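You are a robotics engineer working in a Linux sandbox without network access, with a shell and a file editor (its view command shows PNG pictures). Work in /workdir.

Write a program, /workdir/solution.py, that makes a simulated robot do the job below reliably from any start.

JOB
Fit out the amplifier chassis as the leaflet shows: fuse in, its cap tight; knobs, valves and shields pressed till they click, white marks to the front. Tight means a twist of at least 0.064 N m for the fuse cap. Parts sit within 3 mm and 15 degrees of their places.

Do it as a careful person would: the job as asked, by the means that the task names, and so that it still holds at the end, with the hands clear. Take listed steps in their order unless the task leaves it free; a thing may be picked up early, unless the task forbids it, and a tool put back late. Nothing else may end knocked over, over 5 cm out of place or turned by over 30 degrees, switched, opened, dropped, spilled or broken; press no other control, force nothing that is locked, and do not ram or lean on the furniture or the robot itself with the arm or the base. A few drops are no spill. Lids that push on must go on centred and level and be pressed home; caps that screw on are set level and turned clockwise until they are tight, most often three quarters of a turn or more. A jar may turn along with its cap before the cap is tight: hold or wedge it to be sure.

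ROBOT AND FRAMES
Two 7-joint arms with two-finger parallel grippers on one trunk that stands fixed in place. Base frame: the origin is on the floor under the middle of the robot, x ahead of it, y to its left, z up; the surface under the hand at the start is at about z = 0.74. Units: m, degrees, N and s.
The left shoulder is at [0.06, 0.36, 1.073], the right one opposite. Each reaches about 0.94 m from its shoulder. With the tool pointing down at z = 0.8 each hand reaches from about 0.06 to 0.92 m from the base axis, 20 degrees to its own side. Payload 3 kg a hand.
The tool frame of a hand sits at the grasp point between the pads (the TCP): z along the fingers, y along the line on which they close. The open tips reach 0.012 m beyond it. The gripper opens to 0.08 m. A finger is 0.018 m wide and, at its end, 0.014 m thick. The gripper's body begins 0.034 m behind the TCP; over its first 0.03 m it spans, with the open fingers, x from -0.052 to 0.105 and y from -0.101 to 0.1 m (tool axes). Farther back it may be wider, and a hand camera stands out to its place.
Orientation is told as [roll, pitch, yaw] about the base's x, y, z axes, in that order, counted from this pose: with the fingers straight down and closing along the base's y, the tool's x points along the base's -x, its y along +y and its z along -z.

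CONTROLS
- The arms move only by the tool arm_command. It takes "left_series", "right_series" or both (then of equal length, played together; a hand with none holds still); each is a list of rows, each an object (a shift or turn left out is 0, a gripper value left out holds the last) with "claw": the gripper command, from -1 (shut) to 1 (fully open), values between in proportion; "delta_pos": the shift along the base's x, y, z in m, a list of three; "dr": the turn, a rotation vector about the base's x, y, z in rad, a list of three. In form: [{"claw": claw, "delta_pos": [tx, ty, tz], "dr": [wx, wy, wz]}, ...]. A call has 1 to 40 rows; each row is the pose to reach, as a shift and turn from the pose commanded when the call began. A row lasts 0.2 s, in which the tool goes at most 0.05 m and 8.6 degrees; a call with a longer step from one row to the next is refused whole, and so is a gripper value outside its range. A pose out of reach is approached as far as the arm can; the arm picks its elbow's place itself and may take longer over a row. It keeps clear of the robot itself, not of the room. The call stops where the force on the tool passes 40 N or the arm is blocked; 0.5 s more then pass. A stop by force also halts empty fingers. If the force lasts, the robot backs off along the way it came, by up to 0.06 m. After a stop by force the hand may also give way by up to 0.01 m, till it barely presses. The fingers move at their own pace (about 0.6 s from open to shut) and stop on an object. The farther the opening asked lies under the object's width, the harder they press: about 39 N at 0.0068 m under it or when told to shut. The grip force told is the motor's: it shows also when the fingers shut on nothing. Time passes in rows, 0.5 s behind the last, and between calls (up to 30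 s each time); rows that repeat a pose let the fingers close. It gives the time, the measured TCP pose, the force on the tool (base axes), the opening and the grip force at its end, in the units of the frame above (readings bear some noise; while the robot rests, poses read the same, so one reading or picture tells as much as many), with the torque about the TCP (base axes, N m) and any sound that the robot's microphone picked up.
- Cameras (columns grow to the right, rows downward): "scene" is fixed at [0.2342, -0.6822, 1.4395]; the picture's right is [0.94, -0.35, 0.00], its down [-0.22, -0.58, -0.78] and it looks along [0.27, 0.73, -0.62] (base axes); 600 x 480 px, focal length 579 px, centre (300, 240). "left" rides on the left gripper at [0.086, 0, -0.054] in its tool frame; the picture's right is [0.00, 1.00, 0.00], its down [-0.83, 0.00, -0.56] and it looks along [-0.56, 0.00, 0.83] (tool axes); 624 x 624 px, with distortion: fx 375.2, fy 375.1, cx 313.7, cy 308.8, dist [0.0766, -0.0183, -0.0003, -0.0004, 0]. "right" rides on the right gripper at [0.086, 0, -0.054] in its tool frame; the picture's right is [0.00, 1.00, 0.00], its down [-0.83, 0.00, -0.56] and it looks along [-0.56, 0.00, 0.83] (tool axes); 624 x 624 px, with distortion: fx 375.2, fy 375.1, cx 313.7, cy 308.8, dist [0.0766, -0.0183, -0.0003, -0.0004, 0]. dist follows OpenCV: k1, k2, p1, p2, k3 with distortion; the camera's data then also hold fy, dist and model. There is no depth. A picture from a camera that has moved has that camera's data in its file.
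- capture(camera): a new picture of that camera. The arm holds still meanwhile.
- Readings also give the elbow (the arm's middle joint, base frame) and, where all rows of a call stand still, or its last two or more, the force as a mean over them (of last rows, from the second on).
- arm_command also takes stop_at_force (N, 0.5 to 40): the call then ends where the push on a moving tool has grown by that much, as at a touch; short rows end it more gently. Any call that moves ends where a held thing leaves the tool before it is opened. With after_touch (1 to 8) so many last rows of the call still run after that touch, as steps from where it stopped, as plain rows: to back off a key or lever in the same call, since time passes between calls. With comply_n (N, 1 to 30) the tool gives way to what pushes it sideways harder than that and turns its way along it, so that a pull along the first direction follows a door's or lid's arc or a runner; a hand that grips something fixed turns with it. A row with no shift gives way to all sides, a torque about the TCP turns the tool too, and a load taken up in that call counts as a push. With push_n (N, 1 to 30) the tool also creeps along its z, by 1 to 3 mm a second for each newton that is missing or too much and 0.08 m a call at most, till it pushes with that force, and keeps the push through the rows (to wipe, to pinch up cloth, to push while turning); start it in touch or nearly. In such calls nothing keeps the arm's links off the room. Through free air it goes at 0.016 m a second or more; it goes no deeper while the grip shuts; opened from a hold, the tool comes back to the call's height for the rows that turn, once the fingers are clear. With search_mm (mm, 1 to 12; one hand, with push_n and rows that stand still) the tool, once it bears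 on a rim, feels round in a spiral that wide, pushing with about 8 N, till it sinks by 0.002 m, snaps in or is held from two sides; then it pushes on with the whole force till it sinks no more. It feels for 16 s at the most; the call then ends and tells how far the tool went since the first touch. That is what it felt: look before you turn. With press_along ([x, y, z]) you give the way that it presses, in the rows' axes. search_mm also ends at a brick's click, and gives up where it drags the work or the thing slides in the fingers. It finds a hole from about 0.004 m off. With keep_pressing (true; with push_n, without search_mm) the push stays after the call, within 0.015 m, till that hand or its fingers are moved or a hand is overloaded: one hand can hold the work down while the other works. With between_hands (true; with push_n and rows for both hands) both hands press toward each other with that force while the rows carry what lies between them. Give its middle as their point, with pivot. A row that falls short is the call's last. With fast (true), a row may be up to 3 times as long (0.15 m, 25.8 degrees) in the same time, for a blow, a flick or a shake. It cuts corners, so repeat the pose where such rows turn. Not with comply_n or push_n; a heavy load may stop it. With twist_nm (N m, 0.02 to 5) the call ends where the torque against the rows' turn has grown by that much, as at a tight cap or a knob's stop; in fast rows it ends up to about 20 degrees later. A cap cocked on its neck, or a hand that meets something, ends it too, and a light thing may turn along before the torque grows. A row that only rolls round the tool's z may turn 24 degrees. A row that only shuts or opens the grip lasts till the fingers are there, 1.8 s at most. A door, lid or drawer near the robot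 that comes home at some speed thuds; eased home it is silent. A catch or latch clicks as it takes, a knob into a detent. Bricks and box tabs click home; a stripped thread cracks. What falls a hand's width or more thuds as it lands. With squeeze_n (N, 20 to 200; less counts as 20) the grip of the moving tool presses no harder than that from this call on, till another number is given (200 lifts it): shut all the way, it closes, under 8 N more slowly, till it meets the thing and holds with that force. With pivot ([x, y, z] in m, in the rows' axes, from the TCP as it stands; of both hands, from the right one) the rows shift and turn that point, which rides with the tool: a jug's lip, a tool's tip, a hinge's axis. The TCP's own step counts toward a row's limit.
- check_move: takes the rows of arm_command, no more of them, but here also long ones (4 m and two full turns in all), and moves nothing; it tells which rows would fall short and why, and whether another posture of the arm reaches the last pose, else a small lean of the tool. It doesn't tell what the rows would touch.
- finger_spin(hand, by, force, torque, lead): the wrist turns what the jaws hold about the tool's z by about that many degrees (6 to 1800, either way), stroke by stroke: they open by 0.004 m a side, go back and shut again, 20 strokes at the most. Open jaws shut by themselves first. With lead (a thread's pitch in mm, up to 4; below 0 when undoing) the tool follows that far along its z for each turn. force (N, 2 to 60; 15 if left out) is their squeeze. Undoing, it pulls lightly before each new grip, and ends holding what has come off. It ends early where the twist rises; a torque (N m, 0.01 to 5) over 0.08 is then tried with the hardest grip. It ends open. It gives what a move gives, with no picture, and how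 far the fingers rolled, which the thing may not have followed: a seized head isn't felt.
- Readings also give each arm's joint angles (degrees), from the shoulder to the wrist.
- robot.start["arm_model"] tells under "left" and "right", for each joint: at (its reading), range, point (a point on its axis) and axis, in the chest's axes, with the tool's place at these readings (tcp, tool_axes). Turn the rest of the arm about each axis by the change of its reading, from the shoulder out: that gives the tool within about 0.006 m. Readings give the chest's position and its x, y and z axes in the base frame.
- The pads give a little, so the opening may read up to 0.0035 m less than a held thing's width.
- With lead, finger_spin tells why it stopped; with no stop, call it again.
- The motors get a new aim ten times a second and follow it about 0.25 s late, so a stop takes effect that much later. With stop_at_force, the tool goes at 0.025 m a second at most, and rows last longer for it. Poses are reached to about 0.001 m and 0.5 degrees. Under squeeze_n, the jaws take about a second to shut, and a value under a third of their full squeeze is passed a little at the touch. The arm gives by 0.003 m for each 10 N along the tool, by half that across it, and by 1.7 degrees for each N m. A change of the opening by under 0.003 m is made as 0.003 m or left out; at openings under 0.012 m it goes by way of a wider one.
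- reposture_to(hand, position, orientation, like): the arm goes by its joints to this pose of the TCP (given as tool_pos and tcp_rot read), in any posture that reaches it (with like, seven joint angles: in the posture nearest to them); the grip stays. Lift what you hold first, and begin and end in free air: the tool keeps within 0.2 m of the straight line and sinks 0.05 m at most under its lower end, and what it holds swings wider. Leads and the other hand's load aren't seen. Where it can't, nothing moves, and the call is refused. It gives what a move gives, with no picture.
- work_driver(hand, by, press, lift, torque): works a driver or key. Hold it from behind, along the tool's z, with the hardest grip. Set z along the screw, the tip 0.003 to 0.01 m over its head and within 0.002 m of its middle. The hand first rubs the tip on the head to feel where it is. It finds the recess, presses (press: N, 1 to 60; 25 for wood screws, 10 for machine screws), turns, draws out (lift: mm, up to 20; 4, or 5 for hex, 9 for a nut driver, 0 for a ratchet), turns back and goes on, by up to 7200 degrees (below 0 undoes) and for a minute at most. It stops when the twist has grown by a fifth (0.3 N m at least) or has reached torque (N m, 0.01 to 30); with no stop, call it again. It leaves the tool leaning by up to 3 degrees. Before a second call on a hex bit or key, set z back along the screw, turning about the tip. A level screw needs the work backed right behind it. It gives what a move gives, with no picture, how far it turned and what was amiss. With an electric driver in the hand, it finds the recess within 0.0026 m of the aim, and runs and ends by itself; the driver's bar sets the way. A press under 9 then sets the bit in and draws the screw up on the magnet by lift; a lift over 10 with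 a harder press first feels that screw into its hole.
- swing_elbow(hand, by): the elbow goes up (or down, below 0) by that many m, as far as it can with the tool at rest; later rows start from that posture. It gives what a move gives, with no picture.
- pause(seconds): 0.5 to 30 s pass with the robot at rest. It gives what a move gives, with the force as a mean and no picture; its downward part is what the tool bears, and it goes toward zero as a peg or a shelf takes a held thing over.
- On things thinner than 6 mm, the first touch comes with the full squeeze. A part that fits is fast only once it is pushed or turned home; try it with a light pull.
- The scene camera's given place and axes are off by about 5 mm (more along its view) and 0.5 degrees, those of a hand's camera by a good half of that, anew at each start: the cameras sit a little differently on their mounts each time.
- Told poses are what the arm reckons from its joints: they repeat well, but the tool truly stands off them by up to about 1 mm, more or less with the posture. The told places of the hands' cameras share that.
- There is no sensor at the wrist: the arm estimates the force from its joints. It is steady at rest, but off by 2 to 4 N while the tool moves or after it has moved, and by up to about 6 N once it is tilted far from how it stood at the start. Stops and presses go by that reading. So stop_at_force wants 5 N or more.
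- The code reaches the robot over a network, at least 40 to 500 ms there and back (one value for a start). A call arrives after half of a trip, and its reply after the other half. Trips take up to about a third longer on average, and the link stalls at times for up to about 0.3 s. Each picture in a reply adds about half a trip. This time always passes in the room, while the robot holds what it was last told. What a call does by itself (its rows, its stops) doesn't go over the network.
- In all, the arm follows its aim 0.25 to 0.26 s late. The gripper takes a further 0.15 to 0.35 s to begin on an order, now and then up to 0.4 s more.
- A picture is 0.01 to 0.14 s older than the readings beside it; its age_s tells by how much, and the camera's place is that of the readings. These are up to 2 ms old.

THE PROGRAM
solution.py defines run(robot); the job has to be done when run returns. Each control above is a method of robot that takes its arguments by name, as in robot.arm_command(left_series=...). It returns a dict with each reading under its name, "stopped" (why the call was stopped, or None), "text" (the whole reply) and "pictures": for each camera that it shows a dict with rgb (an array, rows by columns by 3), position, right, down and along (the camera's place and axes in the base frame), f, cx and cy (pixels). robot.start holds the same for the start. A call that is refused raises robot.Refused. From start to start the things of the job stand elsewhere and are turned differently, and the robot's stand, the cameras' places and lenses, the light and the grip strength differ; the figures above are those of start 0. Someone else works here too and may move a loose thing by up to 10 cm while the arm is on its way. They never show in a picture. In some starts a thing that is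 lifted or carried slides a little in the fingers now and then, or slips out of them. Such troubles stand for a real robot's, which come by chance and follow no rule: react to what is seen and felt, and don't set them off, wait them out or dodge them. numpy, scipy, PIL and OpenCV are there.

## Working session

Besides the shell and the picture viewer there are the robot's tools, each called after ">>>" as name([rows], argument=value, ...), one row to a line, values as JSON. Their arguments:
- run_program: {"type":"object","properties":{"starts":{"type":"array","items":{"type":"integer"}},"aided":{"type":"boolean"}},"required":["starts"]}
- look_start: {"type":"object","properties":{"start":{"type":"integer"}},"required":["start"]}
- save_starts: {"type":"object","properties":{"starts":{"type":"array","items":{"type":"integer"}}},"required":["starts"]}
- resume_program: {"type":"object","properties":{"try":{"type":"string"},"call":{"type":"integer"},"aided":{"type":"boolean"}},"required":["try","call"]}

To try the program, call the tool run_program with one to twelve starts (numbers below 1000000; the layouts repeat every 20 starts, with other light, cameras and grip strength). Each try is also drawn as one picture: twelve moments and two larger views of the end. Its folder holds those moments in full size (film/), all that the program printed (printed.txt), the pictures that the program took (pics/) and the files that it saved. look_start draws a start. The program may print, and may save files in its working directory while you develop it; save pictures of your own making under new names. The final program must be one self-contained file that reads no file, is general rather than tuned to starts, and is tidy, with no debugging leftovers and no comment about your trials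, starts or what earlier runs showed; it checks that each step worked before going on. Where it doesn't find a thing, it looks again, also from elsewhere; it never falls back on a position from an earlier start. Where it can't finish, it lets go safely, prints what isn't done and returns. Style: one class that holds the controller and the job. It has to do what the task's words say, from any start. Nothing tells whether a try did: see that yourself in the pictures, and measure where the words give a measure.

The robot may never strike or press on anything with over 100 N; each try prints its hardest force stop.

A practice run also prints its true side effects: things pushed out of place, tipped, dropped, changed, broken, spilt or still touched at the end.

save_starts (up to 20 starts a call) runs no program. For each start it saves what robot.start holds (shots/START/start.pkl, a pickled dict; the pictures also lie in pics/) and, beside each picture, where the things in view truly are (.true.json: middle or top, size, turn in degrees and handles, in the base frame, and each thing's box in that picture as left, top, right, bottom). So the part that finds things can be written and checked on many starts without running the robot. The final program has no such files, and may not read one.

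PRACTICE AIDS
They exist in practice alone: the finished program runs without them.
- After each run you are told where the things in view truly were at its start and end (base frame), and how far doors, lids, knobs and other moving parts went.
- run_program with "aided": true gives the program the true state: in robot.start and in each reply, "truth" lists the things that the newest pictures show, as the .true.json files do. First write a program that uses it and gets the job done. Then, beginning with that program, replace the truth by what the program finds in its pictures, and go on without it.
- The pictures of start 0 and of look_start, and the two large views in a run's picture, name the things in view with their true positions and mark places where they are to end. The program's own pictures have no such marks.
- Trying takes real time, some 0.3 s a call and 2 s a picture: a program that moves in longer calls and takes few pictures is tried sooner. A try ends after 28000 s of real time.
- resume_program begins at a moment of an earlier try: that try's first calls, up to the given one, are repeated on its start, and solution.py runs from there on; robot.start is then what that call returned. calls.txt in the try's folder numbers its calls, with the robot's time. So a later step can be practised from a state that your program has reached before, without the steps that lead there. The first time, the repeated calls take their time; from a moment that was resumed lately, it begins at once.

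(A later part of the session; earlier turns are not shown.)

```bash
cd /workdir; sed -n 243,282p dev/see.py; sed -n 1,330p dev/act.py
```

```text
        seen = np.clip(2.5 * (sight * kind.paint[:, 6:9]).sum(-1) / np.linalg.norm(sight, axis=-1) - 0.3, 0, 1)
        groups.append((kind.paint[:, :3] + 0 * sight, kind.paint[:, 3:6] + 0 * sight, 2 * kind.paint[:, 9] * seen, 1 + 0 * seen))
    points, tangents, lengths, signs = (np.concatenate(group, 1) for group in zip(*groups))
    return carry(poses, points), tangents @ poses[:, :3, :3].transpose(0, 2, 1), lengths, signs


def edge_evidence(view, kind, poses, blur, paint=True):
    """How much contrast the picture has across the part's edges at each pose: marks from -0.9 to 2 and their weights."""
    points, tangents, lengths, signs = edge_probes(kind, poses, view.eye, paint)
    pixels = project(view, points)
    run = project(view, points + tangents * 0.001) - pixels
    scale = np.linalg.norm(run, axis=-1) + 1e-9
    across = run[..., ::-1] * (1, -1) * (1.2 * blur / scale[..., None])
    if blur not in view.blurred:
        view.blurred[blur] = cv2.GaussianBlur(view.rgb, (0, 0), blur)
    step = sample(view.blurred[blur], pixels + across) - sample(view.blurred[blur], pixels - across)
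    contrast = np.where(signs != 0, np.maximum(signs * step[..., 1:].mean(-1), 0), np.sqrt((step * step).mean(-1)))
    shortening = scale * ((points - view.eye) @ view.pose[:3, 2]) / view.focal[0] / 0.001
    return np.log1p(np.minimum(contrast, 60) / 3) - 0.9, lengths * np.clip(shortening, 0, 1) * visible(view, points, pixels)


def agreement(views, kind, poses, blur, paint=True, faces=True):
    """The evidence for each pose in mm of edge, and how much of the part was there to be seen."""
    total, seen = np.zeros(len(poses)), np.zeros(len(poses))
    for view in views:
        shown = (np.abs(project(view, middle(kind, poses)) - view.centre) < 380).all(1)
        if shown.any():
            for marks, weights in [edge_evidence(view, kind, poses[shown], blur, paint)] + [face_evidence(view, kind, poses[shown]) for _ in range(faces)]:
                total[shown] += 1000 * (marks * weights).sum(1)
                seen[shown] += 1000 * weights.sum(1)
    return total, seen


def quality(views, kind, poses, blur=1.3, hidden=0.0, **terms):
    """The mean evidence for each pose; it tends to the value given as hidden where little is to be seen."""
    total, seen = agreement(views, kind, poses, blur, **terms)
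    return (total + 10 * hidden) / (seen + 10)


def climb(score, spread, blurs, count=60):


STEPS = [(name, place) for name, kind in KINDS.items() for place in kind.places]
SHOULDERS = {"left": np.array([0.06, 0.36, 1.073]), "right": np.array([0.06, -0.36, 1.073])}
PARKED = {"left": np.array([0.40, 0.50, 1.10, 0, 0, 0]), "right": np.array([0.40, -0.50, 1.10, 0, 0, 0])}
LEAFLET = [block((0.15 + 0.025 * k, 0.45), (-0.45, 0.45), (TABLE, 0.80 + 0.055 * k)) for k in range(5)]
RISE = np.array([0, 0, 1.0, 0, 0, 0])
YAWS = np.arange(-260, 261, 10.0)
POSTURE = [0, 0, 0, 120, 0, 60, 0]
TIP_GAP = 0.0008  # on top of the finest map's margin
LEAD = 0.0015  # of the fuse cap's thread
TIGHT = 0.1  # N m; above the twist asked for, as its reading is rough


def shell(*spans, step=0.007):
    points = block(*[np.linspace(a, b, int((b - a) / step) + 2) for a, b in spans])
    return points[((points == points.min(0)) | (points == points.max(0))).any(1) & (points[:, 2] > points[:, 2].min())]


BODY = np.vstack([shell((-0.02, 0.02), (-0.102, 0.102), (-0.075, -0.034)), shell((-0.052, -0.02), (-0.03, 0.03), (-0.082, -0.045)),
                  shell((0.078, 0.111), (-0.016, 0.016), (-0.083, -0.049)), shell((0.02, 0.08), (-0.008, 0.008), (-0.1, -0.07)),
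                  lathe([(0.046, z) for z in (-0.107, -0.15, -0.2, -0.25)], 24)])
FINGER = shell((-0.01, 0.01), (0, 0.014), (-0.034, 0.012), step=0.005)
FINGER[:, 1] *= np.interp(FINGER[:, 2], (-0.022, 0.012), (1.86, 1))


def fingers(opening):
    finger = FINGER + (0, opening / 2, 0)
    return np.vstack([finger, finger * (1, -1, 1)])


def matrix(poses):
    """The tool's frames at poses given as position, roll, pitch and yaw."""
    poses = np.asarray(poses, float)
    frames = np.tile(np.eye(4), (*poses.shape[:-1], 1, 1))
    frames[..., :3, :3] = Rotation.from_euler("xyz", poses[..., 3:], degrees=True).as_matrix() * (-1, 1, -1)
    frames[..., :3, 3] = poses[..., :3]
    return frames


def strain(hand, poses):
    """How awkward each pose is for the arm; infinite beyond its reach."""
    along = matrix(poses)[..., :3, 2]
    arm = poses[..., :3] - 0.207 * along - SHOULDERS[hand]
    span = np.hypot((arm * along).sum(-1), np.linalg.norm(np.cross(arm, along), axis=-1) - 0.088)
    twist = np.abs((heading(arm) - poses[..., 5]) * (1 if hand == "right" else -1) + 45)
    cost = 20 * np.maximum(span - 0.62, 0) + np.maximum(twist - 130, 0) / 30 + np.abs(poses[..., 5]) / 180
    return np.where((span < 0.712) & (twist < 160), cost, np.inf)


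def clearance(poses, points, tops):
    """How far the lowest of these points of the hand stays above the map at each pose."""
    points = carry(matrix(poses), points)
    return (points[..., 2] - level(tops, points)).min(-1)


def hardship(hand, poses, opening, maps):
    """The strain and pitch of each pose, plus a cost for coming near the obstacles in the maps (of growing margin)."""
    cost = strain(hand, poses) + np.abs(poses[:, 4]) / 25 + (poses[:, 4] / 30) ** 2
    possible = np.isfinite(cost)
    if possible.any():
        points = carry(matrix(poses[possible]), np.vstack([BODY, fingers(opening)]))
        for tops, penalty in zip(maps, (np.inf, 1.5, 1)):
            cost[possible] += np.where((points[..., 2] < level(tops, points)).any(1), penalty, 0)
    return cost


def gripped(tool, pose):
    """The part's pose in the tool's frame, centred between the pads as they force it to be."""
    grip = np.linalg.inv(tool) @ pose
    along = grip[:3, 2] * (1, 0, 1) / np.linalg.norm(grip[[0, 2], 2])
    across = np.cross(along, grip[:3, 0])
    across /= np.linalg.norm(across)
    grip[:3] = np.c_[np.cross(across, along), across, along, grip[:3, 3] * (1, 0, 1)]
    return grip


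def lean(grip):
    """The tool's pitch at which the part stands upright."""
    return np.degrees(np.arctan2(grip[0, 2], -grip[2, 2]))


def placing(grip, foot, pitch, yaws):
    """The tool's poses that put the held part's foot there."""
    poses = np.array([(0, 0, 0, 0, pitch, yaw) for yaw in yaws], float)
    poses[:, :3] = foot - (matrix(poses) @ grip)[:, :3, 3]
    return poses


def resting(kind, grip, spot, pitch, yaws, tops):
    """The tool's poses that set the held part down on this spot, raised as far as the fingertips need; only those that leave it room."""
    prone = abs(pitch - lean(grip)) > 45
    poses = placing(grip @ upright(prone * kind.length / 2 * UP), spot, pitch, yaws)
    poses = poses[clearance(poses, carry(grip, kind.hull), tops) > -0.005]
    poses[:, 2] += np.clip(TIP_GAP - clearance(poses, fingers(kind.width), tops), 0, 0.008)
    return poses


def grasp_choices(part, pitches):
    """Rows of the tool's pitch, its yaw, and its shift from the usual grip: along a lying part, or to the side of a standing one."""
    if attitude(part.pose) == "lying":
        choices = block(pitches, heading(part.pose[:3, 2]) + np.arange(-360, 361, 180), -part.kind.length * np.arange(4) / 4)
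    else:
        choices = block(pitches, YAWS, (0, -0.005, 0.005))
    return choices[(choices[:, 2] == 0) | (np.abs(choices[:, 0]) <= 10)]


def grasps(part, choices, tops):
    """The tool's poses that straddle the part, raised as far as the hand needs, and the risks of their shallow or shifted grips."""
    kind, way, (pitch, yaw, shift) = part.kind, attitude(part.pose), choices.T
    point = carry(part.pose, [(kind.length - kind.grip if way == "inverted" else kind.grip) * UP])
    along = part.pose[:3, 2] if way == "lying" else np.c_[np.cos(np.radians(yaw)), np.sin(np.radians(yaw)), 0 * yaw]
    poses = np.c_[point + shift[:, None] * along, 0 * pitch, pitch, yaw]
    lift = np.maximum(TIP_GAP - clearance(poses, np.vstack([BODY, fingers(kind.width), fingers(kind.width + 0.014)]), tops), 0)
    poses[:, 2] += lift
    if way != "lying":
        return poses, np.where(lift < 0.005, 200 * lift + 300 * np.abs(shift), np.inf)
    depth = 0.012 * np.cos(np.radians(pitch)) + 0.01 * np.abs(np.sin(np.radians(pitch))) - lift
    least = np.where(np.abs(pitch) > 5, min(kind.radius - 0.0045, 0.005), -0.0025)
    return poses, np.where(depth > least, 300 * np.maximum(0.005 - depth, 0) + np.abs(shift / kind.length + 0.25) * (np.abs(pitch) <= 10), np.inf)


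def gap(part, other):
    """The room between two parts, seen from above."""
    return np.linalg.norm((solid(part)[:, None] - solid(other))[..., :2], axis=-1).min()


def mark_yaw(grip, front):
    """The tool's yaw at which the upright part's white mark points along front."""
    return wrap(heading(front) - heading((matrix((0, 0, 0, 0, lean(grip), 0)) @ grip)[:3, 0]))


class Fitter:
    """Fits out the amplifier chassis with two arms, guided by the hands' cameras."""

    def __init__(self, robot):
        self.robot, self.state = robot, robot.start
        self.aim = {hand: np.r_[self.state[hand + "_tool_pos"], self.state[hand + "_tcp_rot"]] for hand in SHOULDERS}
        self.opening = dict.fromkeys(SHOULDERS, 0.08)
        self.lens = {hand: np.zeros(6) for hand in SHOULDERS}
        self.grips_seen = dict.fromkeys(SHOULDERS, 0)
        self.offset = np.zeros(6)  # from the tool's reading to its place as the last picture has it
        self.bench = self.chassis = None
        self.loose, self.fitted, self.mirages, self.barred = [], [], [], []
        self.held = self.grip = None
        self.clicked = False

    # What stands where

    def fixed(self):
        return [carry(self.bench, piece) for piece in BENCH] + [carry(self.chassis, piece) for piece in [CASE] + FITTINGS]

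    def others(self, *parts):
        return [other for other in self.loose + self.fitted if all(other is not part for part in (self.held, *parts))]

    def obstacles(self, *absent):
        return self.fixed() + [carry(self.bench, piece) for piece in LEAFLET] + [solid(other) for other in self.others(*absent)]

    def maps(self, *absent):
        return [relief(self.obstacles(*absent), margin) for margin in (0.002, 0.005, 0.009)]

    def missing(self):
        return [name for name, kind in KINDS.items() for _ in kind.places[sum(part.name == name for part in self.loose + self.fitted):]]

    def forget(self, part):
        self.loose = [other for other in self.loose if other is not part]

    def miss(self, part):
        """Notes that the part wasn't to be had where it seemed to be, so that it is looked for anew."""
        self.forget(part)
        self.mirages.append(part)

    def seat(self, place, height):
        return carry(self.chassis, [(*place, height)])[0]

    def front(self):
        return -self.chassis[:3, 0]

    # Moving

    def measured(self, hand):
        pose = np.r_[self.state[hand + "_tool_pos"], self.state[hand + "_tcp_rot"]]
        pose[5] = self.aim[hand][5] + wrap(pose[5] - self.aim[hand][5])
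        return pose

    def width(self, hand):
        return self.state[hand + "_gripper_width"]

    def holding(self, hand):
        return self.width(hand) > self.held.kind.width / 2

    def path(self, start, goals, step, turn=8.0):
        poses = []
        for goal in goals:
            count = int(max(np.linalg.norm(goal[:3] - start[:3]) / step, np.linalg.norm(goal[3:] - start[3:]) / turn)) + 1
            poses += list(np.linspace(start, goal, count + 1)[1:])
            start = goal
        return poses

    def rows(self, hand, poses):
        turns = Rotation.from_matrix(matrix(poses)[:, :3, :3] @ matrix(self.aim[hand])[:3, :3].T).as_rotvec()
        return [{"delta_pos": (pose[:3] - self.aim[hand][:3]).tolist(), "dr": turn.tolist()} for pose, turn in zip(poses, turns)]

    def send(self, hand, poses, opening=None, **options):
        """Plays the poses as one call, and tells whether the hand got to the last."""
        rows = self.rows(hand, poses)
        if opening is not None:
            self.opening[hand] = min(opening, 0.08)
            rows = [dict(row, claw=self.opening[hand] / 0.04 - 1) for row in rows]
        self.state = self.robot.arm_command(**{hand + "_series": rows}, **options)
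        self.clicked |= "snap" in self.state["text"]
        self.aim[hand] = poses[-1].copy()
        error = self.measured(hand) - poses[-1]
        arrived = not self.state["stopped"] and np.linalg.norm(error[:3]) < 0.003 and np.abs(error[3:]).max() < 2
        if not arrived or "push_n" in options:
            self.aim[hand] += error
        return arrived

    def move(self, hand, *goals, step=0.045, **options):
        poses = self.path(self.aim[hand], goals, step)
        return all(self.send(hand, poses[k:k + 40], **options) for k in range(0, len(poses), 40))

    def hold(self, hand, rows=1, **options):
        return self.send(hand, [self.aim[hand]] * rows, **options)

    def rise(self, hand, by=0.04):
        goal = self.measured(hand) + by * RISE
        return any(self.move(hand, goal, step=0.02) for _ in range(2))

    def route(self, hand, start, goal):
        """Up, across above everything in the way, and down."""
        points = np.vstack([BODY, fingers(self.opening[hand]), fingers(0.08)] + ([carry(self.grip, self.held.kind.hull)] if self.held else []))
        flat = np.array([start] + self.path(start, [goal], 0.012, 4)) * (1 - RISE)
        height = 0.003 - clearance(flat, points, np.maximum(relief(self.obstacles(), 0.012), PLATE + 0.024)).min()
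        return [flat[0] + max(height, start[2]) * RISE, flat[-1] + max(height, goal[2]) * RISE, goal]

    def park(self, hand):
        if np.linalg.norm((self.aim[hand] - PARKED[hand])[:3]) > 0.03:
            self.move(hand, *self.route(hand, self.aim[hand], PARKED[hand]))

    def make_room(self, hand):
        self.park("left" if hand == "right" else "right")

    def unwind(self, hand):
        """Brings an arm whose shoulder has wound up back to its plain posture, and tells whether it did."""
        if np.abs(self.state[hand + "_joint angles"])[[0, 2]].max() < 100:
            return False
        self.park(hand)
        try:
            self.state = self.robot.reposture_to(hand=hand, position=PARKED[hand][:3].tolist(), orientation=[0, 0, 0], like=POSTURE)
        except self.robot.Refused:
            return False
        self.aim[hand] = PARKED[hand].copy()
        return True

    def travel(self, hand, goal, opening=None):
        self.make_room(hand)
        for _ in range(2):
            up, across, down = self.route(hand, self.aim[hand], goal)
            if opening is None:
                arrived = self.move(hand, up, across, down)
            else:
                arrived = (up[2] - self.aim[hand][2] < 0.002 or self.move(hand, up)) and self.move(hand, across, down, opening=opening)
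            if arrived or "out of reach" not in self.state["text"] or not self.unwind(hand):
                break
        return arrived

    def reachable(self, hand, goals):
        self.make_room(hand)
        poses = self.path(self.aim[hand], goals, 0.3, 60)
        return "every row is in reach" in self.robot.check_move(**{hand + "_series": self.rows(hand, poses)})["text"]

    # Looking

    def picture(self, hand, subject=None):
        """A new picture, with the fingers blanked out, and also the parts in front of the subject under the hand."""
        view = make_view(self.robot.capture(camera=hand)["pictures"][hand], self.width(hand))
        mask_fingers(mounted(view, self.lens[hand]))
        self.offset = np.r_[view.tool[:3, 3] - self.measured(hand)[:3], 0, 0, 0]
        view.ground = relief(self.fixed())
        classify(view, self.chassis)
        if subject:
            near = np.linalg.norm((view.tool[:3, 3] - view.eye)[:2]) - 0.015
            view.free *= uncovered(view, [solid(part) for part in self.others(subject) if np.linalg.norm((part.pose[:3, 3] - view.eye)[:2]) < near], 3)
        return view

    def look(self, hand, eye, pitch, yaw=0, subject=None):
        """A picture from this place, or from as near it as the arm gets."""
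        pose = np.array([0, 0, 0, 0, pitch, yaw], float)
        pose[:3] = eye - (matrix(pose) @ MOUNT)[:3, 3]
        for _ in range(40):
            if np.isinf(strain(hand, pose)):
                inward = (SHOULDERS[hand] - pose[:3])[:2]
                pose[:2] += 0.005 * inward / np.linalg.norm(inward)
        self.travel(hand, pose, opening=None if self.held else 0.08)
        return self.picture(hand, subject)

    def survey(self, hand, x=-0.16, ys=(0.33, 0.18, 0.03), pitch=15):
        side = 1 if hand == "left" else -1
        return [self.look(hand, carry(self.bench, [(x, side * y, 1.05)])[0], pitch, heading(self.bench[:3, 0])) for y in ys]

    def locate(self, hand, view, frame=None, reach=0.005):
        """Brings the chassis' frame in line with the ticks in this picture, and tells whether it shows any."""
        frame, _, ticks = calibrate([view], self.chassis if frame is None else frame, self.lens[hand], 1, reach)
        if ticks >= 2:
            for part in self.fitted:
                part.pose = frame @ np.linalg.inv(self.chassis) @ part.pose
            self.chassis = frame
        return ticks >= 2

    def relocate(self, hand):
        """Finds the chassis anew from above."""
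        view = self.look(hand, self.seat((-0.16, 0), 1.08), 5)
        return self.locate(hand, view, find_chassis([view])[0], 0.012)

    def get_bearings(self):
        """Finds the chassis, calibrates both hands' cameras on it and lists the parts."""
        views = [make_view(self.state["pictures"][hand], 0.08) for hand in SHOULDERS]
        self.chassis, score = find_chassis(views)
        for hand, shoulder in SHOULDERS.items():
            self.bench = self.chassis
            if score < 0.6:
                views.append(self.look(hand, (0.38, shoulder[1] / 2, 1.22), 5))
                self.chassis, score = find_chassis(views)
        views = []
        for hand in SHOULDERS:
            mine = self.calibrate_camera(hand)
            if not mine:
                return False
            views += mine
```

```bash
cd /workdir; sed -n 331,721p dev/act.py
```

```text
        for view in views:
            view.ground = relief(self.fixed())
            classify(view, self.chassis)
        self.take_stock(views)
        return True

    def calibrate_camera(self, hand):
        """Fits the camera's seat on its mount to pictures of the chassis from several sides, and returns these."""
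        side = 1 if hand == "left" else -1
        for attempt in range(3):
            self.bench = self.chassis
            views = self.survey(hand, x=-0.16 - 0.04 * attempt)
            frame, score = find_chassis(views)
            if score > 0.6:
                self.chassis = self.bench = frame
            for yaw in (-80 * side, 30 * side):
                views.append(self.look(hand, self.seat((-0.03, 0.02 + 0.02 * side), 0.98) - 0.1 * upright(UP, yaw)[:3, 0], -5, yaw))
            frame, lens, ticks = calibrate(views, self.chassis, self.lens[hand], 0, 0.012)
            if ticks >= 15:
                self.chassis, self.bench, self.lens[hand] = frame, frame, lens
                return [mounted(view, lens) for view in views]
        return []

    def take_stock(self, views):
        """Checks the loose parts against the pictures, and looks in them for those that are missing."""
        self.loose = [part for part in self.loose if observe(views, part, 2) > LIKELY]
        mirages = [a for a in self.mirages if sum(np.linalg.norm(middle(a.kind, a.pose) - middle(b.kind, b.pose)) < 0.015 for b in self.mirages) > 2]
        for anywhere in (False, True):
            covered = [carry(self.chassis, piece) for piece in FITTINGS + PRINT] + [solid(part) for part in self.loose + self.fitted + mirages]
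            found = detect(masked(views, covered), self.missing(), views[0].ground, self.bench, anywhere)
            for part in found:
                observe(views, part, 1)
            self.loose += found

    def search(self, name):
        """The next loose part of this kind; looks again, also from elsewhere, if one is missing."""
        for stands in ([{}], [dict(x=-0.26, ys=(0.36, 0.12), pitch=20), dict(x=0.0, ys=(0.36, 0.12), pitch=25)]):
            if name in self.missing():
                self.take_stock([view for hand in SHOULDERS for stand in stands for view in self.survey(hand, **stand)])
        parts = [part for part in self.loose if part.name == name]
        return max(parts, key=lambda part: (part.pose[2, 3] > PLATE - 0.005, attitude(part.pose) == "standing", -part.pose[0, 3]), default=None)

    # Planning

    def trouble(self, hand, poses, opening, maps):
        """The hardship of each pose; infinite near those that the hand has failed to reach."""
        cost = hardship(hand, poses, opening, maps)
        for other, pose in self.barred:
            cost[(other == hand) & (np.abs(poses - pose) < (0.01, 0.01, 0.01, 1, 8, 15)).all(1)] = np.inf
        return cost

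    def stations(self, part):
        """Free level spots on the board and the chassis to set a part down on."""
        solids = self.obstacles(part)
        spots = carry(self.bench, block(np.arange(-0.165, 0.09, 0.005), np.arange(-0.33, 0.33, 0.005), [0]))
        spots[:, 2] = level(relief(solids), spots)
        around = level(relief(solids, 0.001), spots[:, None] + lathe([(r, 0) for r in (0.008, 0.016, part.kind.radius + 0.008)]))
        spots = spots[(np.ptp(around, axis=1) < 0.001) & (np.abs(spots[:, 2:] - (BOARD, PLATE)).min(1) < 0.001)]
        cramped = level(relief(solids, 0.045), spots) > spots[:, 2] + 0.055
        spots, chosen = spots[np.argsort(cramped + np.linalg.norm((spots - self.seat((-0.16, 0), 0))[:, :2], axis=1))], []
        while len(spots) and len(chosen) < 12:
            chosen.append(spots[0])
            spots = spots[np.linalg.norm(spots - spots[0], axis=1) > 0.06]
        return np.array(chosen)

    def transfers(self, part, way, maps, place=None):
        """The ways to take the part and put it into its seat at this place, or else down on a station, standing or lying; the easiest first."""
        kind, found = part.kind, []
        feet = [self.seat(place, kind.release)] if place else self.stations(part) + (way == "lying") * kind.radius * UP
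        choices = grasp_choices(part, (0, -5, -10, -20, -30, 15) if place else np.arange(-50, 56, 5))
        takes, risks = grasps(part, choices, maps[0])
        grips = [gripped(tool, part.pose) for tool in matrix(takes)]
        pitches = np.array([lean(grip) - (way == "lying") * np.copysign(90, lean(grip)) for grip in grips])
        usable = np.flatnonzero((np.abs(pitches) < 58) & np.isfinite(risks))
        for hand in SHOULDERS:
            costs = risks[usable] + self.trouble(hand, takes[usable], kind.width + 0.014, maps)
            ranks = np.argsort(costs + np.abs(pitches[usable]) / 15)[:min(np.isfinite(costs).sum(), 200 if place else 12)]
            for cost, k in zip(costs[ranks], usable[ranks]):
                grip, yaws = grips[k], YAWS if place else YAWS[::2]
                if place and kind.marked:
                    yaws = mark_yaw(grip, self.front()) + np.array([-360, 0, 360])
                    cost += 8 * np.clip(0.6 - grip[0, 0], 0, 0.25)  # the camera is to see the mark
                for foot in feet:
                    puts = placing(grip, foot, pitches[k], yaws) if place else resting(kind, grip, foot, pitches[k], yaws, maps[0])
                    totals = cost + self.trouble(hand, puts, kind.width + 0.008, maps) + np.abs(puts[:, 5] - takes[k, 5]) / (60 if place and not kind.marked else 360)
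                    found += [Item(cost=total, part=part, hand=hand, choice=choices[k], take=takes[k], put=put, grip=grip, way=way, final=bool(place))
                              for total, put in zip(totals, puts) if total < np.inf]
        return sorted(found, key=lambda transfer: transfer.cost)

    def first_transfer(self, part, place, maps, stops):
        """The easiest transfer that leads to the seat by way of so many stops on the bench; an inverted part gets one more."""
        if not stops:
            return next(iter(self.transfers(part, "standing", maps, place)), None) if attitude(part.pose) == "standing" else None
        for way in ("standing", "lying")[:stops]:
            tried = []
            for transfer in self.transfers(part, way, maps):
                pose = matrix(transfer.put) @ transfer.grip
                turn = pose[:3, 2 if way == "lying" else 0] * (way == "lying" or part.kind.marked)
                alike = [spot for spot, other in tried if np.linalg.norm(turn - other) < 0.5]
                if len(tried) < 16 and len(alike) < (3 if turn.any() else 10) and all(np.linalg.norm(pose[:3, 3] - spot) > 0.03 for spot in alike):
                    tried.append((pose[:3, 3], turn))
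                    if self.first_transfer(Item(name=part.name, kind=part.kind, pose=pose), place, maps, stops - (attitude(part.pose) != "inverted")):
                        return transfer
        return None

    def moves(self, part, *absent):
        """The transfers that put the part elsewhere on the bench, were these other parts not there."""
        return self.transfers(part, "standing" if attitude(part.pose) == "standing" else "lying", self.maps(part, *absent))

    def clearing(self, part):
        """The easiest transfer that takes a loose neighbour out of the hand's way to this part."""
        near = sorted((other for other in self.loose if other is not part and gap(part, other) < 0.11), key=lambda other: gap(part, other))
        for group in (group for count in (1, 2, 3) for group in combinations(near, count)):
            if self.moves(part, *group):
                for transfer in (transfer for other in group for transfer in self.moves(other)):
                    if gap(part, Item(kind=transfer.part.kind, pose=matrix(transfer.put) @ transfer.grip)) > 0.11:
                        return transfer
        return None

    def plan(self, part, place):
        """The next transfer on the part's way to its seat, checked against the arm's reach."""
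        maps, stops = self.maps(part), 0
        for hand in SHOULDERS:
            self.unwind(hand)
        while stops < 4 and len(self.barred) < 40:
            transfer = self.first_transfer(part, place, maps, stops) if stops < 3 else self.clearing(part)
            if not transfer:
                stops += 1
                continue
            hand, way = transfer.hand, [transfer.take + 0.1 * RISE, transfer.take, transfer.take + 0.1 * RISE, transfer.put + 0.07 * RISE, transfer.put]
            if self.reachable(hand, way):
                return transfer
            self.barred.append((hand, transfer.put if self.reachable(hand, way[:2]) else transfer.take))
        return None

    def stance(self, hand, point, reach, opening, span, part):
        """The easiest pose with the tool's axis on this point, this far beyond the TCP, that leaves room for so many steps clockwise."""
        maps, options = self.maps(part), []
        for pitch in (0, -5, -10, -20, -30):
            poses = placing(upright(reach * UP), point, pitch, YAWS)
            costs = np.convolve(hardship(hand, poses, opening, maps) + np.abs(YAWS - self.aim[hand][5]) / 180, np.ones(span + 1), "valid")
            options += zip(costs, poses[span:])
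        cost, pose = min(options, key=lambda option: option[0])
        return pose - self.offset if cost < np.inf else None

    # Handling

    def approach(self, part, transfer):
        """Goes down over the part under the camera's eye, and tells whether it rests as planned."""
        hand, kind, planned, views = transfer.hand, part.kind, part.pose, []
        for height, slack in ((0.10, 0.012), (0.035, 0.004)):
            before = middle(kind, part.pose)
            pose = transfer.take + height * RISE + np.r_[before - middle(kind, planned), 0, 0, 0]
            if not (self.move(hand, pose, step=0.01, stop_at_force=10) if views else self.travel(hand, pose, kind.width + 0.014)):
                self.barred.append((hand, transfer.take))
                return False
            views.append(self.picture(hand, part))
            if observe(views[-1:], part, 250 * slack) < LIKELY or np.linalg.norm(middle(kind, part.pose) - before) > slack:
                self.miss(part)
                return False
        observe(views, part, 1)
        turn = (part.pose[:3, :3] * planned[:3, :3]).sum(0)[0 if kind.marked and attitude(planned) == "standing" else 2]
        return np.linalg.norm(middle(kind, part.pose) - middle(kind, planned)) < 0.005 and turn > 0.99

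    def take(self, part, transfer):
        """Grips the part, and measures how it sits in the fingers and how these sit before the camera."""
        hand, kind, prone = transfer.hand, part.kind, attitude(part.pose) == "lying"
        choices = grasp_choices(part, transfer.choice[:1])
        choice = choices[np.abs((choices - transfer.choice) * (1, 1, 1000)).sum(1).argmin()]
        pose = grasps(part, choice[None], self.maps(part)[0])[0][0]
        pose[2] = min(pose[2], transfer.take[2] + 0.002) - prone * max(0.006 - kind.radius, 0)
        pose -= self.offset
        self.move(hand, pose + 0.03 * RISE, pose, step=0.01, stop_at_force=10)
        if np.linalg.norm((self.measured(hand) - pose)[:3]) > 0.003:
            self.barred.append((hand, transfer.take))
            self.rise(hand)
            self.forget(part)
            return False
        self.hold(hand, opening=0.0)
        self.held, self.grip = part, gripped(matrix(self.measured(hand) + self.offset), part.pose)
        if not max(kind.width - 0.004, kind.width / 2) < self.width(hand) < (2 * kind.radius + 0.004 if prone else kind.width + 0.0015):
            self.barred.append((hand, transfer.take))
            self.let_go(hand)
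            self.miss(part)
            return False
        view = self.picture(hand, part)
        pivot = (view.tool[:3, 3] - part.pose[:3, 3]) @ part.pose[:3, 2]
        pose = refine([view], kind, view.tool @ self.grip, (0.7, 0.7, 0.3 * prone, 0, prone, 0, 3), FINE, pivot, jaw_axes(view), faces=False)
        self.grip = gripped(view.tool, pose)
        self.grips_seen[hand] += 1
        self.lens[hand][0] -= (carry(pose, [pivot * UP])[0] - view.tool[:3, 3]) @ view.tool[:3, 1] / self.grips_seen[hand]
        return True

    def let_go(self, hand):
        """Opens the fingers and lifts them clear; a part that has left them before is struck off the list."""
        part = self.held
        if self.holding(hand):
            part.pose = matrix(self.measured(hand) + self.offset) @ self.grip
        else:
            self.forget(part)
        self.hold(hand, opening=max(self.width(hand), part.kind.width) + 0.008)
        self.held = self.grip = None
        self.rise(hand)

    def check_grip(self, hand):
        """Looks at the held part, which may have slipped in the fingers; returns the picture, or None if the part is gone."""
        if not self.holding(hand):
            return None
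        view = self.picture(hand, self.held)
        self.grip = gripped(view.tool, track_held(view, self.held.kind, view.tool @ self.grip))
        return view

    def foot_height(self, hand):
        return (matrix(self.measured(hand) + self.offset) @ self.grip)[2, 3]

    def set_down(self, hand, put, way):
        """Puts the held part down on the bench, till it touches."""
        part, foot = self.held, (matrix(put) @ self.grip)[:3, 3]
        if self.travel(hand, put + 0.02 * RISE) and self.check_grip(hand) and way == "standing":
            foot[2] = level(relief(self.fixed()), foot)
            put = placing(self.grip, foot, lean(self.grip), [put[5]])[0] - self.offset
        if self.holding(hand) and self.move(hand, put + 0.012 * RISE):
            for force in (6, 7, 9):  # the force reading is rough, so a touch counts only near the bench
                if self.measured(hand)[2] > put[2] + 0.003:
                    self.move(hand, put - 0.002 * RISE, step=0.002, stop_at_force=force)
        self.let_go(hand)
        if way == "standing":
            part.pose = upright(np.r_[part.pose[:2, 3], foot[2]], heading(part.pose[:3, 0]))

    def lay_aside(self, hand):
        """Stands the held part on the handiest free spot."""
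        kind, maps = self.held.kind, self.maps()
        puts = np.vstack([resting(kind, self.grip, foot, lean(self.grip), YAWS, maps[0]) for foot in self.stations(self.held)])
        costs = self.trouble(hand, puts, kind.width + 0.008, maps) + np.abs(puts[:, 5] - self.aim[hand][5]) / 180
        self.set_down(hand, puts[costs.argmin()], "standing")

    def lined_up(self, place, yaw):
        """The pose in which the held part stands in its seat, its mark to the front if the hand has room for that; None if it has none."""
        kind, tops = self.held.kind, relief(self.obstacles(), 0.001)
        yaws = [yaw + wrap(mark_yaw(self.grip, self.front()) - yaw) * kind.marked, yaw]
        poses = placing(self.grip, self.seat(place, kind.release), lean(self.grip), yaws)
        return next(iter(poses[clearance(poses, np.vstack([BODY, fingers(kind.width + 0.008)]), tops) > 0] - self.offset), None)

    def enter(self, hand, place, yaw):
        """Lines the held part up over its seat and feels it in, as far as it goes without force."""
        kind = self.held.kind
        hover = (level(relief(self.obstacles()), self.seat(place, 0)) + 0.014 - kind.release) * RISE
        for looks in range(4):
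            pose = self.lined_up(place, yaw)
            if pose is None:
                return False
            if looks == 3 or looks and np.linalg.norm((pose + hover - self.aim[hand]) / (0.0015, 0.0015, 0.003, 2, 2, 6)) < 1:
                break
            view = (self.move if looks else self.travel)(hand, pose + hover) and self.check_grip(hand)
            if not view:
                return False
            if not self.locate(hand, view) and not looks:
                self.relocate(hand)
                pose = self.lined_up(place, yaw)
                if pose is None or not self.travel(hand, pose + hover):
                    return False
        self.clicked = False
        self.move(hand, pose + hover, pose, step=0.002, stop_at_force=6)
        for options in (dict(rows=5, push_n=14 if self.held.name == "small valve" else 8), dict(rows=3, push_n=10, search_mm=5)):
            if self.holding(hand) and self.foot_height(hand) > kind.rim - 0.003:
                self.hold(hand, press_along=[0, 0, -1], **options)
        astray = np.linalg.norm((self.measured(hand) - pose)[:2]) > 0.007 or self.foot_height(hand) < kind.home - 0.005
        entered = self.holding(hand) and self.foot_height(hand) < kind.rim - 0.003 and not astray
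        if not entered:
            self.rise(hand, 0.02)
        return entered

    def seated(self, hand, part, place, height, least=LIKELY):
        """Looks whether the released part stands on its place, its foot no higher than this, with its mark to the front."""
        kind, ahead = part.kind, heading(-self.front())
        if kind.marked and abs(wrap(self.aim[hand][5] - ahead)) > 45 or np.linalg.norm((self.aim[hand][:3] - self.seat(place, 0))[:2]) > 0.03:
            view = self.look(hand, self.seat(place, height + kind.length + 0.115) + 0.11 * self.front(), 0, ahead, part)
        else:
            view = self.picture(hand, part)
        self.locate(hand, view)
        poses = np.array([upright(self.seat(place, z), heading(part.pose[:3, 0])) for z in np.arange(kind.home - 0.001, kind.rim + 0.004, 0.001)])
        pose = refine([view], kind, poses[quality([view], kind, poses, paint=False).argmax()], (0.3, 0.3, 0.5, 0.3, 0.3, 0, 0), FINE, paint=False, faces=False)
        if kind.marked:
            pose = refine([view], kind, find_mark([view], kind, pose, 0.3), (0.3, 0.3, 0.3, 0.3, 0.3, 0, 3), FINE[3:], faces=False)
        part.pose = upright(self.seat(place, pose[2, 3]), heading(pose[:3, 0]))
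        if quality([view], kind, part.pose[None])[0] < least:
            return False
        self.loose = [other for other in self.loose if other is not part] + [part]
        return pose[2, 3] < height + 0.0023 and abs(wrap(heading(pose[:3, 0]) - heading(self.front()))) * kind.marked < 9

    def press(self, hand, part, place):
        """Pushes on the part's top with the shut fingertips till it clicks."""
        pose = self.stance(hand, self.seat(place, part.kind.release + part.kind.length), 0.013, 0.0, 0, part)
        if pose is None:
            return False
        for force in (28, 36):
            if not self.clicked and self.travel(hand, pose + 0.018 * RISE, opening=0.0) and self.move(hand, pose + 0.004 * RISE):
                self.move(hand, pose - 0.022 * RISE, step=0.0012, stop_at_force=force)
                self.rise(hand, 0.02)
        part.pose = upright(self.seat(place, part.kind.home if self.clicked else part.kind.release), heading(part.pose[:3, 0]))
        return self.clicked

    def twist(self, hand, start, turn, opening):
        """Turns the cap clockwise in one stroke; tells the twist that it bore at the end, which falls away as the fingers open."""
        if not self.move(hand, start, step=0.02):
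            return 0.0
        self.hold(hand, opening=0.0)
        self.move(hand, start - (0, 0, turn / 60000, 0, 0, turn))
        borne = self.state[hand + "_wrist_torque"][2]
        self.hold(hand, opening=opening)
        return borne - self.state[hand + "_wrist_torque"][2]

    def tighten(self, hand, part, place):
        """Screws the cap down its thread, then turns on until it has withstood three strokes with more than the twist asked for."""
        kind, withstood = part.kind, 0
        opening = kind.width + 0.009
        start = self.stance(hand, self.seat(place, kind.home + kind.grip), 0, opening, 6, part)
        if start is None or not self.travel(hand, start + 0.03 * RISE, opening):
            return False
        for _ in range(round(6 * (kind.release - kind.home) / LEAD)):
            self.twist(hand, start, 60, opening)
        for turn in (60, 5, 45, 30) * 5:
            if withstood < 3:
                withstood += self.twist(hand, start, turn, opening) > TIGHT
        self.rise(hand)
        return withstood == 3 and self.seated(hand, part, place, kind.home)

    def carry_over(self, transfer, place):
        """Does one transfer, and tells whether it has left the part in its seat."""
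        hand, part = transfer.hand, transfer.part
        if not (self.approach(part, transfer) and self.take(part, transfer)):
            return False
        if not transfer.final:
            self.set_down(hand, transfer.put, transfer.way)
            return False
        entered = any(self.holding(hand) and self.enter(hand, place, transfer.put[5]) for _ in range(3))
        if self.holding(hand) and not entered:
            self.lay_aside(hand)
            return False
        self.let_go(hand)
        return entered and part.name == "shield" or self.seated(hand, part, place, part.kind.release, LIKELY if entered else SURE)

    def fit(self, name, place):
        """Brings a part of this kind to its place and makes it fast; after a mishap it starts over from where the part is."""
        self.mirages, self.barred = [], []
        for _ in range(14):
            part = self.search(name)
            if not part:
                break
            transfer = self.plan(part, place)
            if not transfer:
                self.miss(part)
            elif self.carry_over(transfer, place) and (name in ("fuse", "fuse cap") or self.press(transfer.hand, part, place)):
                fast = name != "fuse cap" or any(self.tighten(transfer.hand, part, place) for _ in range(3))
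                self.forget(part)
                self.fitted.append(part)
                return fast
        return False

    def empty_hands(self):
        for hand in SHOULDERS:
            if self.held and self.opening[hand] == 0 and self.holding(hand):
                self.lay_aside(hand)
        self.held = None

    def inspect(self):
        """Lifts the hands clear, and names the fitted parts that a last look doesn't show on their places."""
        views, unseen = [self.look("left", self.seat((-0.17, 0), 1.12), 0)], []
        self.locate("left", views[0])
        outermost = {place: part for (_, place), part in zip(STEPS, self.fitted)}
        for part in outermost.values():
            if quality(views, part.kind, part.pose[None], hidden=SURE)[0] < LIKELY:
                unseen.append(part.name)
            views = masked(views, [solid(part)])
        return unseen

    def run(self):
        steps = list(STEPS)
        try:
            if self.get_bearings():
                while steps and self.fit(*steps[0]):
                    del steps[0]
        except self.robot.Refused as refusal:
            print("The robot refused a move:", refusal)
        self.empty_hands()
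        undone = self.inspect() + [name for name, _ in steps]
        print("Not fitted: " + ", ".join(undone) if undone else "All parts are fitted.")


def run(robot):
    Fitter(robot).run()
```

```bash
cd /workdir; ls runs | tail -12; cat dev/debug.py; cat dev/drops2.py; grep -n "^==" runs/040_start276/log.txt | cut -c1-150; grep -n "^==" runs/040_start277/log.txt | cut -c1-150
```

```text
038_start268
038_start269
039_start264
039_start267
039_start270
039_start271
039_start272
039_start273
040_start274
040_start275
040_start276
040_start277


# ---- development add-on
import pickle, time, functools
np.set_printoptions(precision=2, suppress=True, linewidth=170)
LOG = open("log.txt", "w", buffering=1)
SUMMARY = []
_print = print
def print(*a): _print(*a, file=LOG)
NAMES={'black pointer knob':'black knob','red pointer knob':'red knob','long fuse':'fuse','fuse cap':'fuse cap','small valve':'small valve','valve shield':'shield','rectifier valve':'rectifier','power valve':'power valve'}
def pp(pose): return f"[{' '.join(f'{1000*v:.1f}' for v in pose[:3])} | {' '.join(f'{v:.1f}' for v in pose[3:])}]"
def describe(self, part, pose=None):
    pose = part.pose if pose is None else pose
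    c = middle(part.kind, pose); rel = (np.linalg.inv(self.chassis) @ np.r_[c, 1])[:3] * 1000
    tilt = np.degrees(np.arccos(np.clip(pose[2, 2], -1, 1)))
    s = f"{part.name} rel {np.round(rel, 1)} tilt {tilt:.1f} mark {heading(pose[:3, 0 if tilt < 45 else 2]):.0f}"
    T = [t for t in getattr(self, "truth", []) if NAMES.get(t["name"]) == part.name]
    if T:
        t = min(T, key=lambda t: np.linalg.norm(c - t["centre"])); s += f" | err {np.round((c - t['centre']) * 1000, 1)} true tilt {t['tilt']} mark {wrap(t['yaw'] - 90):.0f}"
    return s
def patch(name):
    def deco(f):
        old = getattr(Fitter, name)
        setattr(Fitter, name, lambda self, *a, **k: f(self, functools.partial(old, self), *a, **k))
    return deco
@patch("send")
def _(self, old, hand, poses, opening=None, **o):
    r = old(hand, poses, opening, **o); st = self.state
    extra = [l for l in st["text"].split("\n") if not l.startswith(("left_", "right_", "chest", "time_s", "left joints", "right joints"))]
    print(f"    t={st['time_s']:.1f} {hand[0]} n{len(poses)} {pp(poses[-1])} err {pp(self.measured(hand) - poses[-1])} F {st[hand + '_wrist_force']} Tz {st[hand + '_wrist_torque'][2]} w {st[hand + '_gripper_width']}", opening if opening is not None else "", o or "", extra or "", "" if r else "NOT")
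    if st.get("truth"): self.truth = st["truth"]
    if "heard" in st["text"] and "snap" not in st["text"]: SUMMARY.append(f"t={st['time_s']:.0f} {[l for l in extra if 'heard' in l]}")
    return r
@patch("picture")
def _(self, old, hand, subject=None):
    cap = self.robot.capture
    class Spy:
        def capture(_, camera):
            r = cap(camera=camera); self.last = r
            if r.get("truth"): self.truth = r["truth"]
            return r
    robot, self.robot = self.robot, Spy()
    try: view = old(hand, subject)
    finally: self.robot = robot
    self.shots = getattr(self, "shots", -1) + 1; self.view = view
    pic = dict(self.last["pictures"][hand]); pic["rgb"] = cv2.imencode(".png", pic["rgb"])[1] if SAVE else None
    pickle.dump(dict(pic=pic, hand=hand, w=view.opening, lens=self.lens[hand], chassis=self.chassis, bench=self.bench, truth=self.last.get("truth"), grip=self.grip,
                     held=self.held and self.held.name, loose=[(p.name, p.pose) for p in self.loose], fitted=[(p.name, p.pose) for p in self.fitted]), open(f"v{self.shots:03d}.pkl", "wb"))
    print(f"    picture {self.shots} offset {self.offset[:3] * 1000}")
    return view
_observe = observe
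def observe(views, part, spread):
    q = _observe(views, part, spread); print(f"   observe x{len(views)} q {q:.2f}", describe(ME, part)); return q
_track = track_held
def track_held(view, kind, pose):
    new = _track(view, kind, pose); q = quality([view], kind, new[None], paint=False, faces=False)[0]
    a, b = gripped(view.tool, pose), gripped(view.tool, new)
    d = (b - a)[:3, 3] * 1000; sp = wrap(mark_yaw(b, np.eye(3)[0]) - mark_yaw(a, np.eye(3)[0])) * kind.marked
    print(f"   track q {q:.2f} foot shift {d} lean {lean(a):.1f}->{lean(b):.1f} spin {sp:.1f}", describe(ME, ME.held, new))
    if np.abs(d).max() > 1.5 or abs(sp) > 5: SUMMARY.append(f"t={ME.state['time_s']:.0f} slid {ME.held.name} {np.round(d, 1)} lean {lean(b) - lean(a):.0f} spin {sp:.0f}")
    return new
_calibrate = calibrate
def calibrate(views, frame, lens, trust, reach):
    r = _calibrate(views, frame, lens, trust, reach)
    print(f"   ticks {r[2]} shift {(r[0] - frame)[:2, 3] * 1000} yaw {heading(r[0][:3, 0]):.2f}", "" if trust else r[1] * 1000); return r
@patch("plan")
def _(self, old, part, place):
    t0 = time.time(); r = old(part, place)
    print(f"  plan {time.time() - t0:.1f}s", describe(self, part), r and f"{r.hand} cost {r.cost:.1f} {r.way} final {r.final} {pp(r.take)} -> {pp(r.put)}")
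    self.tries += 1
    return r
@patch("reachable")
def _(self, old, hand, goals):
    r = old(hand, goals)
    if not r: print("   unreachable", hand, pp(goals[1]), pp(goals[-1]))
    return r
@patch("take_stock")
def _(self, old, views):
    t0 = time.time(); old(views); print(f"  stock {time.time() - t0:.0f}s: {len(self.loose)} loose"); SUMMARY.append(f"t={self.state['time_s']:.0f} stock {len(self.loose)}+{len(self.fitted)}")
@patch("fit")
def _(self, old, name, place):
    print("==", name, place); self.tries = 0; r = old(name, place)
    if not r or self.tries > 1: SUMMARY.append(f"t={self.state['time_s']:.0f} {name} {place} {'ok' if r else 'FAILED'} after {self.tries} plans")
    return r
@patch("seated")
def _(self, old, hand, part, place, height, *a):
    r = old(hand, part, place, height, *a)
    print(f"   seated {r} q {quality([self.view], part.kind, part.pose[None])[0]:.2f} dz {1000 * (part.pose[2, 3] - height):.1f}", describe(self, part))
    if not r: SUMMARY.append(f"t={self.state['time_s']:.0f} not seated {part.name}")
    return r
@patch("take")
def _(self, old, part, transfer):
    l0 = self.lens[transfer.hand][0]; r = old(part, transfer)
    if r: print(f"   took lens {1000 * (self.lens[transfer.hand][0] - l0):.2f} lean {lean(self.grip):.1f}", describe(self, part, self.view.tool @ self.grip))
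    else: SUMMARY.append(f"t={self.state['time_s']:.0f} take failed {part.name}")
    return r
@patch("enter")
def _(self, old, hand, place, yaw):
    r = old(hand, place, yaw); t = self.state["text"]
    print(f"   entered {r} foot {1000 * self.foot_height(hand):.1f}")
    SEARCHES.append(self.held.name[:2] + ("s" if "first touch" in t else "") + ("" if r else "!"))
    return r
@patch("press")
def _(self, old, hand, part, place):
    r = old(hand, part, place)
    if not r: SUMMARY.append(f"t={self.state['time_s']:.0f} no click {part.name}")
    return r
@patch("twist")
def _(self, old, hand, start, turn, opening):
    r = old(hand, start, turn, opening); print(f"   twist {turn}: {r:.2f}")
    TW.append(r)
    if len(TW) > 12: SEARCHES.append(f"{r:.2f}"[1:])
    return r
@patch("unwind")
def _(self, old, hand):
    j = self.state[hand + "_joint angles"]; r = old(hand)
    if r or max(abs(j[0]), abs(j[2])) > 100: print("   unwound", r, hand, j, self.state[hand + "_joint angles"], pp(self.measured(hand))); SEARCHES.append("U" if r else "U!")
    return r
@patch("inspect")
def _(self, old):
    r = old(); views = [self.view]; qs = []
    for part in {place: part for (_, place), part in zip(STEPS, self.fitted)}.values():
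        qs.append(quality(views, part.kind, part.pose[None], hidden=SURE)[0]); views = masked(views, [solid(part)])
    print("   inspect", np.array(qs), r); SUMMARY.append(f"inspect min {min(qs, default=0):.2f} {r or ''}")
    return r
for _name in ("relocate", "lay_aside"):
    patch(_name)(lambda self, old, hand, n=_name: SUMMARY.append(f"t={self.state['time_s']:.0f} {n}") or old(hand))
SEARCHES = []; TW = []; QUIET = ['stock']
SAVE = True
def run(robot):
    global ME
    ME = Fitter(robot); t0 = time.time()
    try: ME.run()
    finally:
        _print("; ".join(s for s in SUMMARY if not any(w in s for w in QUIET))[:900]); _print(" ".join(SEARCHES)[:120] * (len(QUIET) < 2), f"| fitted {len(ME.fitted)} sim {ME.state['time_s']:.0f}s real {time.time() - t0:.0f}s")

# ---- practice only: let parts fall while they are carried
import zlib
DROP = dict(step=-1, chosen=None, done=set())
@patch("fit")
def _(self, old, name, place):
    if DROP["chosen"] is None:
        DROP["rng"] = np.random.default_rng(zlib.crc32(self.robot.start["pictures"]["left"]["rgb"].tobytes()))
        r = DROP["rng"]; DROP["chosen"] = {int(r.integers(9, 12)), 12, 13, 14}
    DROP["step"] += 1
    old(name, place)
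    return True
@patch("send")
def _(self, old, hand, poses, opening=None, **o):
    if self.held and self.opening[hand] == 0 and DROP["step"] in DROP["chosen"] - DROP["done"] and len(poses) > 3 and not o and opening is None:
        DROP["done"].add(DROP["step"]); k = int(DROP["rng"].integers(1, max(len(poses) // 2, 2))); at = poses[min(k + 1, len(poses) - 1)]
        rows = self.rows(hand, poses[:k + 3]); rows = [dict(r, claw=-1 if i < k else (self.width(hand) + 0.008) / 0.04 - 1) for i, r in enumerate(rows)]
        self.state = self.robot.arm_command(**{hand + "_series": rows}); self.aim[hand] = poses[len(rows) - 1].copy(); self.aim[hand] = self.measured(hand)
        if "crash" in self.state["text"]: SUMMARY.append("CRASH")
        old(hand, [self.aim[hand]], 0.0)
        rel = (np.linalg.inv(self.chassis) @ matrix(at) @ self.grip)[:3, 3] * 1000
        SUMMARY.append(f"DROP{DROP['step']} {np.round(rel)}"); print("   DROP", rel)
        return False
    return old(hand, poses, opening, **o)
QUIET += ["slid", "heard", "not seated"]
41:== black knob (-0.055, 0.11)
74:== black knob (-0.055, 0.055)
104:== black knob (-0.055, 0.0)
139:== red knob (-0.055, -0.055)
207:== fuse (-0.006, -0.075)
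236:== fuse cap (-0.006, -0.075)
409:== small valve (-0.006, 0.0)
437:== small valve (-0.006, 0.055)
467:== small valve (-0.006, 0.11)
495:== shield (-0.006, 0.0)
522:== shield (-0.006, 0.055)
588:== shield (-0.006, 0.11)
710:== rectifier (0.048, -0.052)
780:== power valve (0.048, 0.058)
848:== power valve (0.048, 0.003)
41:== black knob (-0.055, 0.11)
70:== black knob (-0.055, 0.055)
104:== black knob (-0.055, 0.0)
132:== red knob (-0.055, -0.055)
162:== fuse (-0.006, -0.075)
187:== fuse cap (-0.006, -0.075)
310:== small valve (-0.006, 0.0)
339:== small valve (-0.006, 0.055)
367:== small valve (-0.006, 0.11)
397:== shield (-0.006, 0.0)
422:== shield (-0.006, 0.055)
606:== shield (-0.006, 0.11)
821:== rectifier (0.048, -0.052)
954:== power valve (0.048, 0.058)
1021:== power valve (0.048, 0.003)
```

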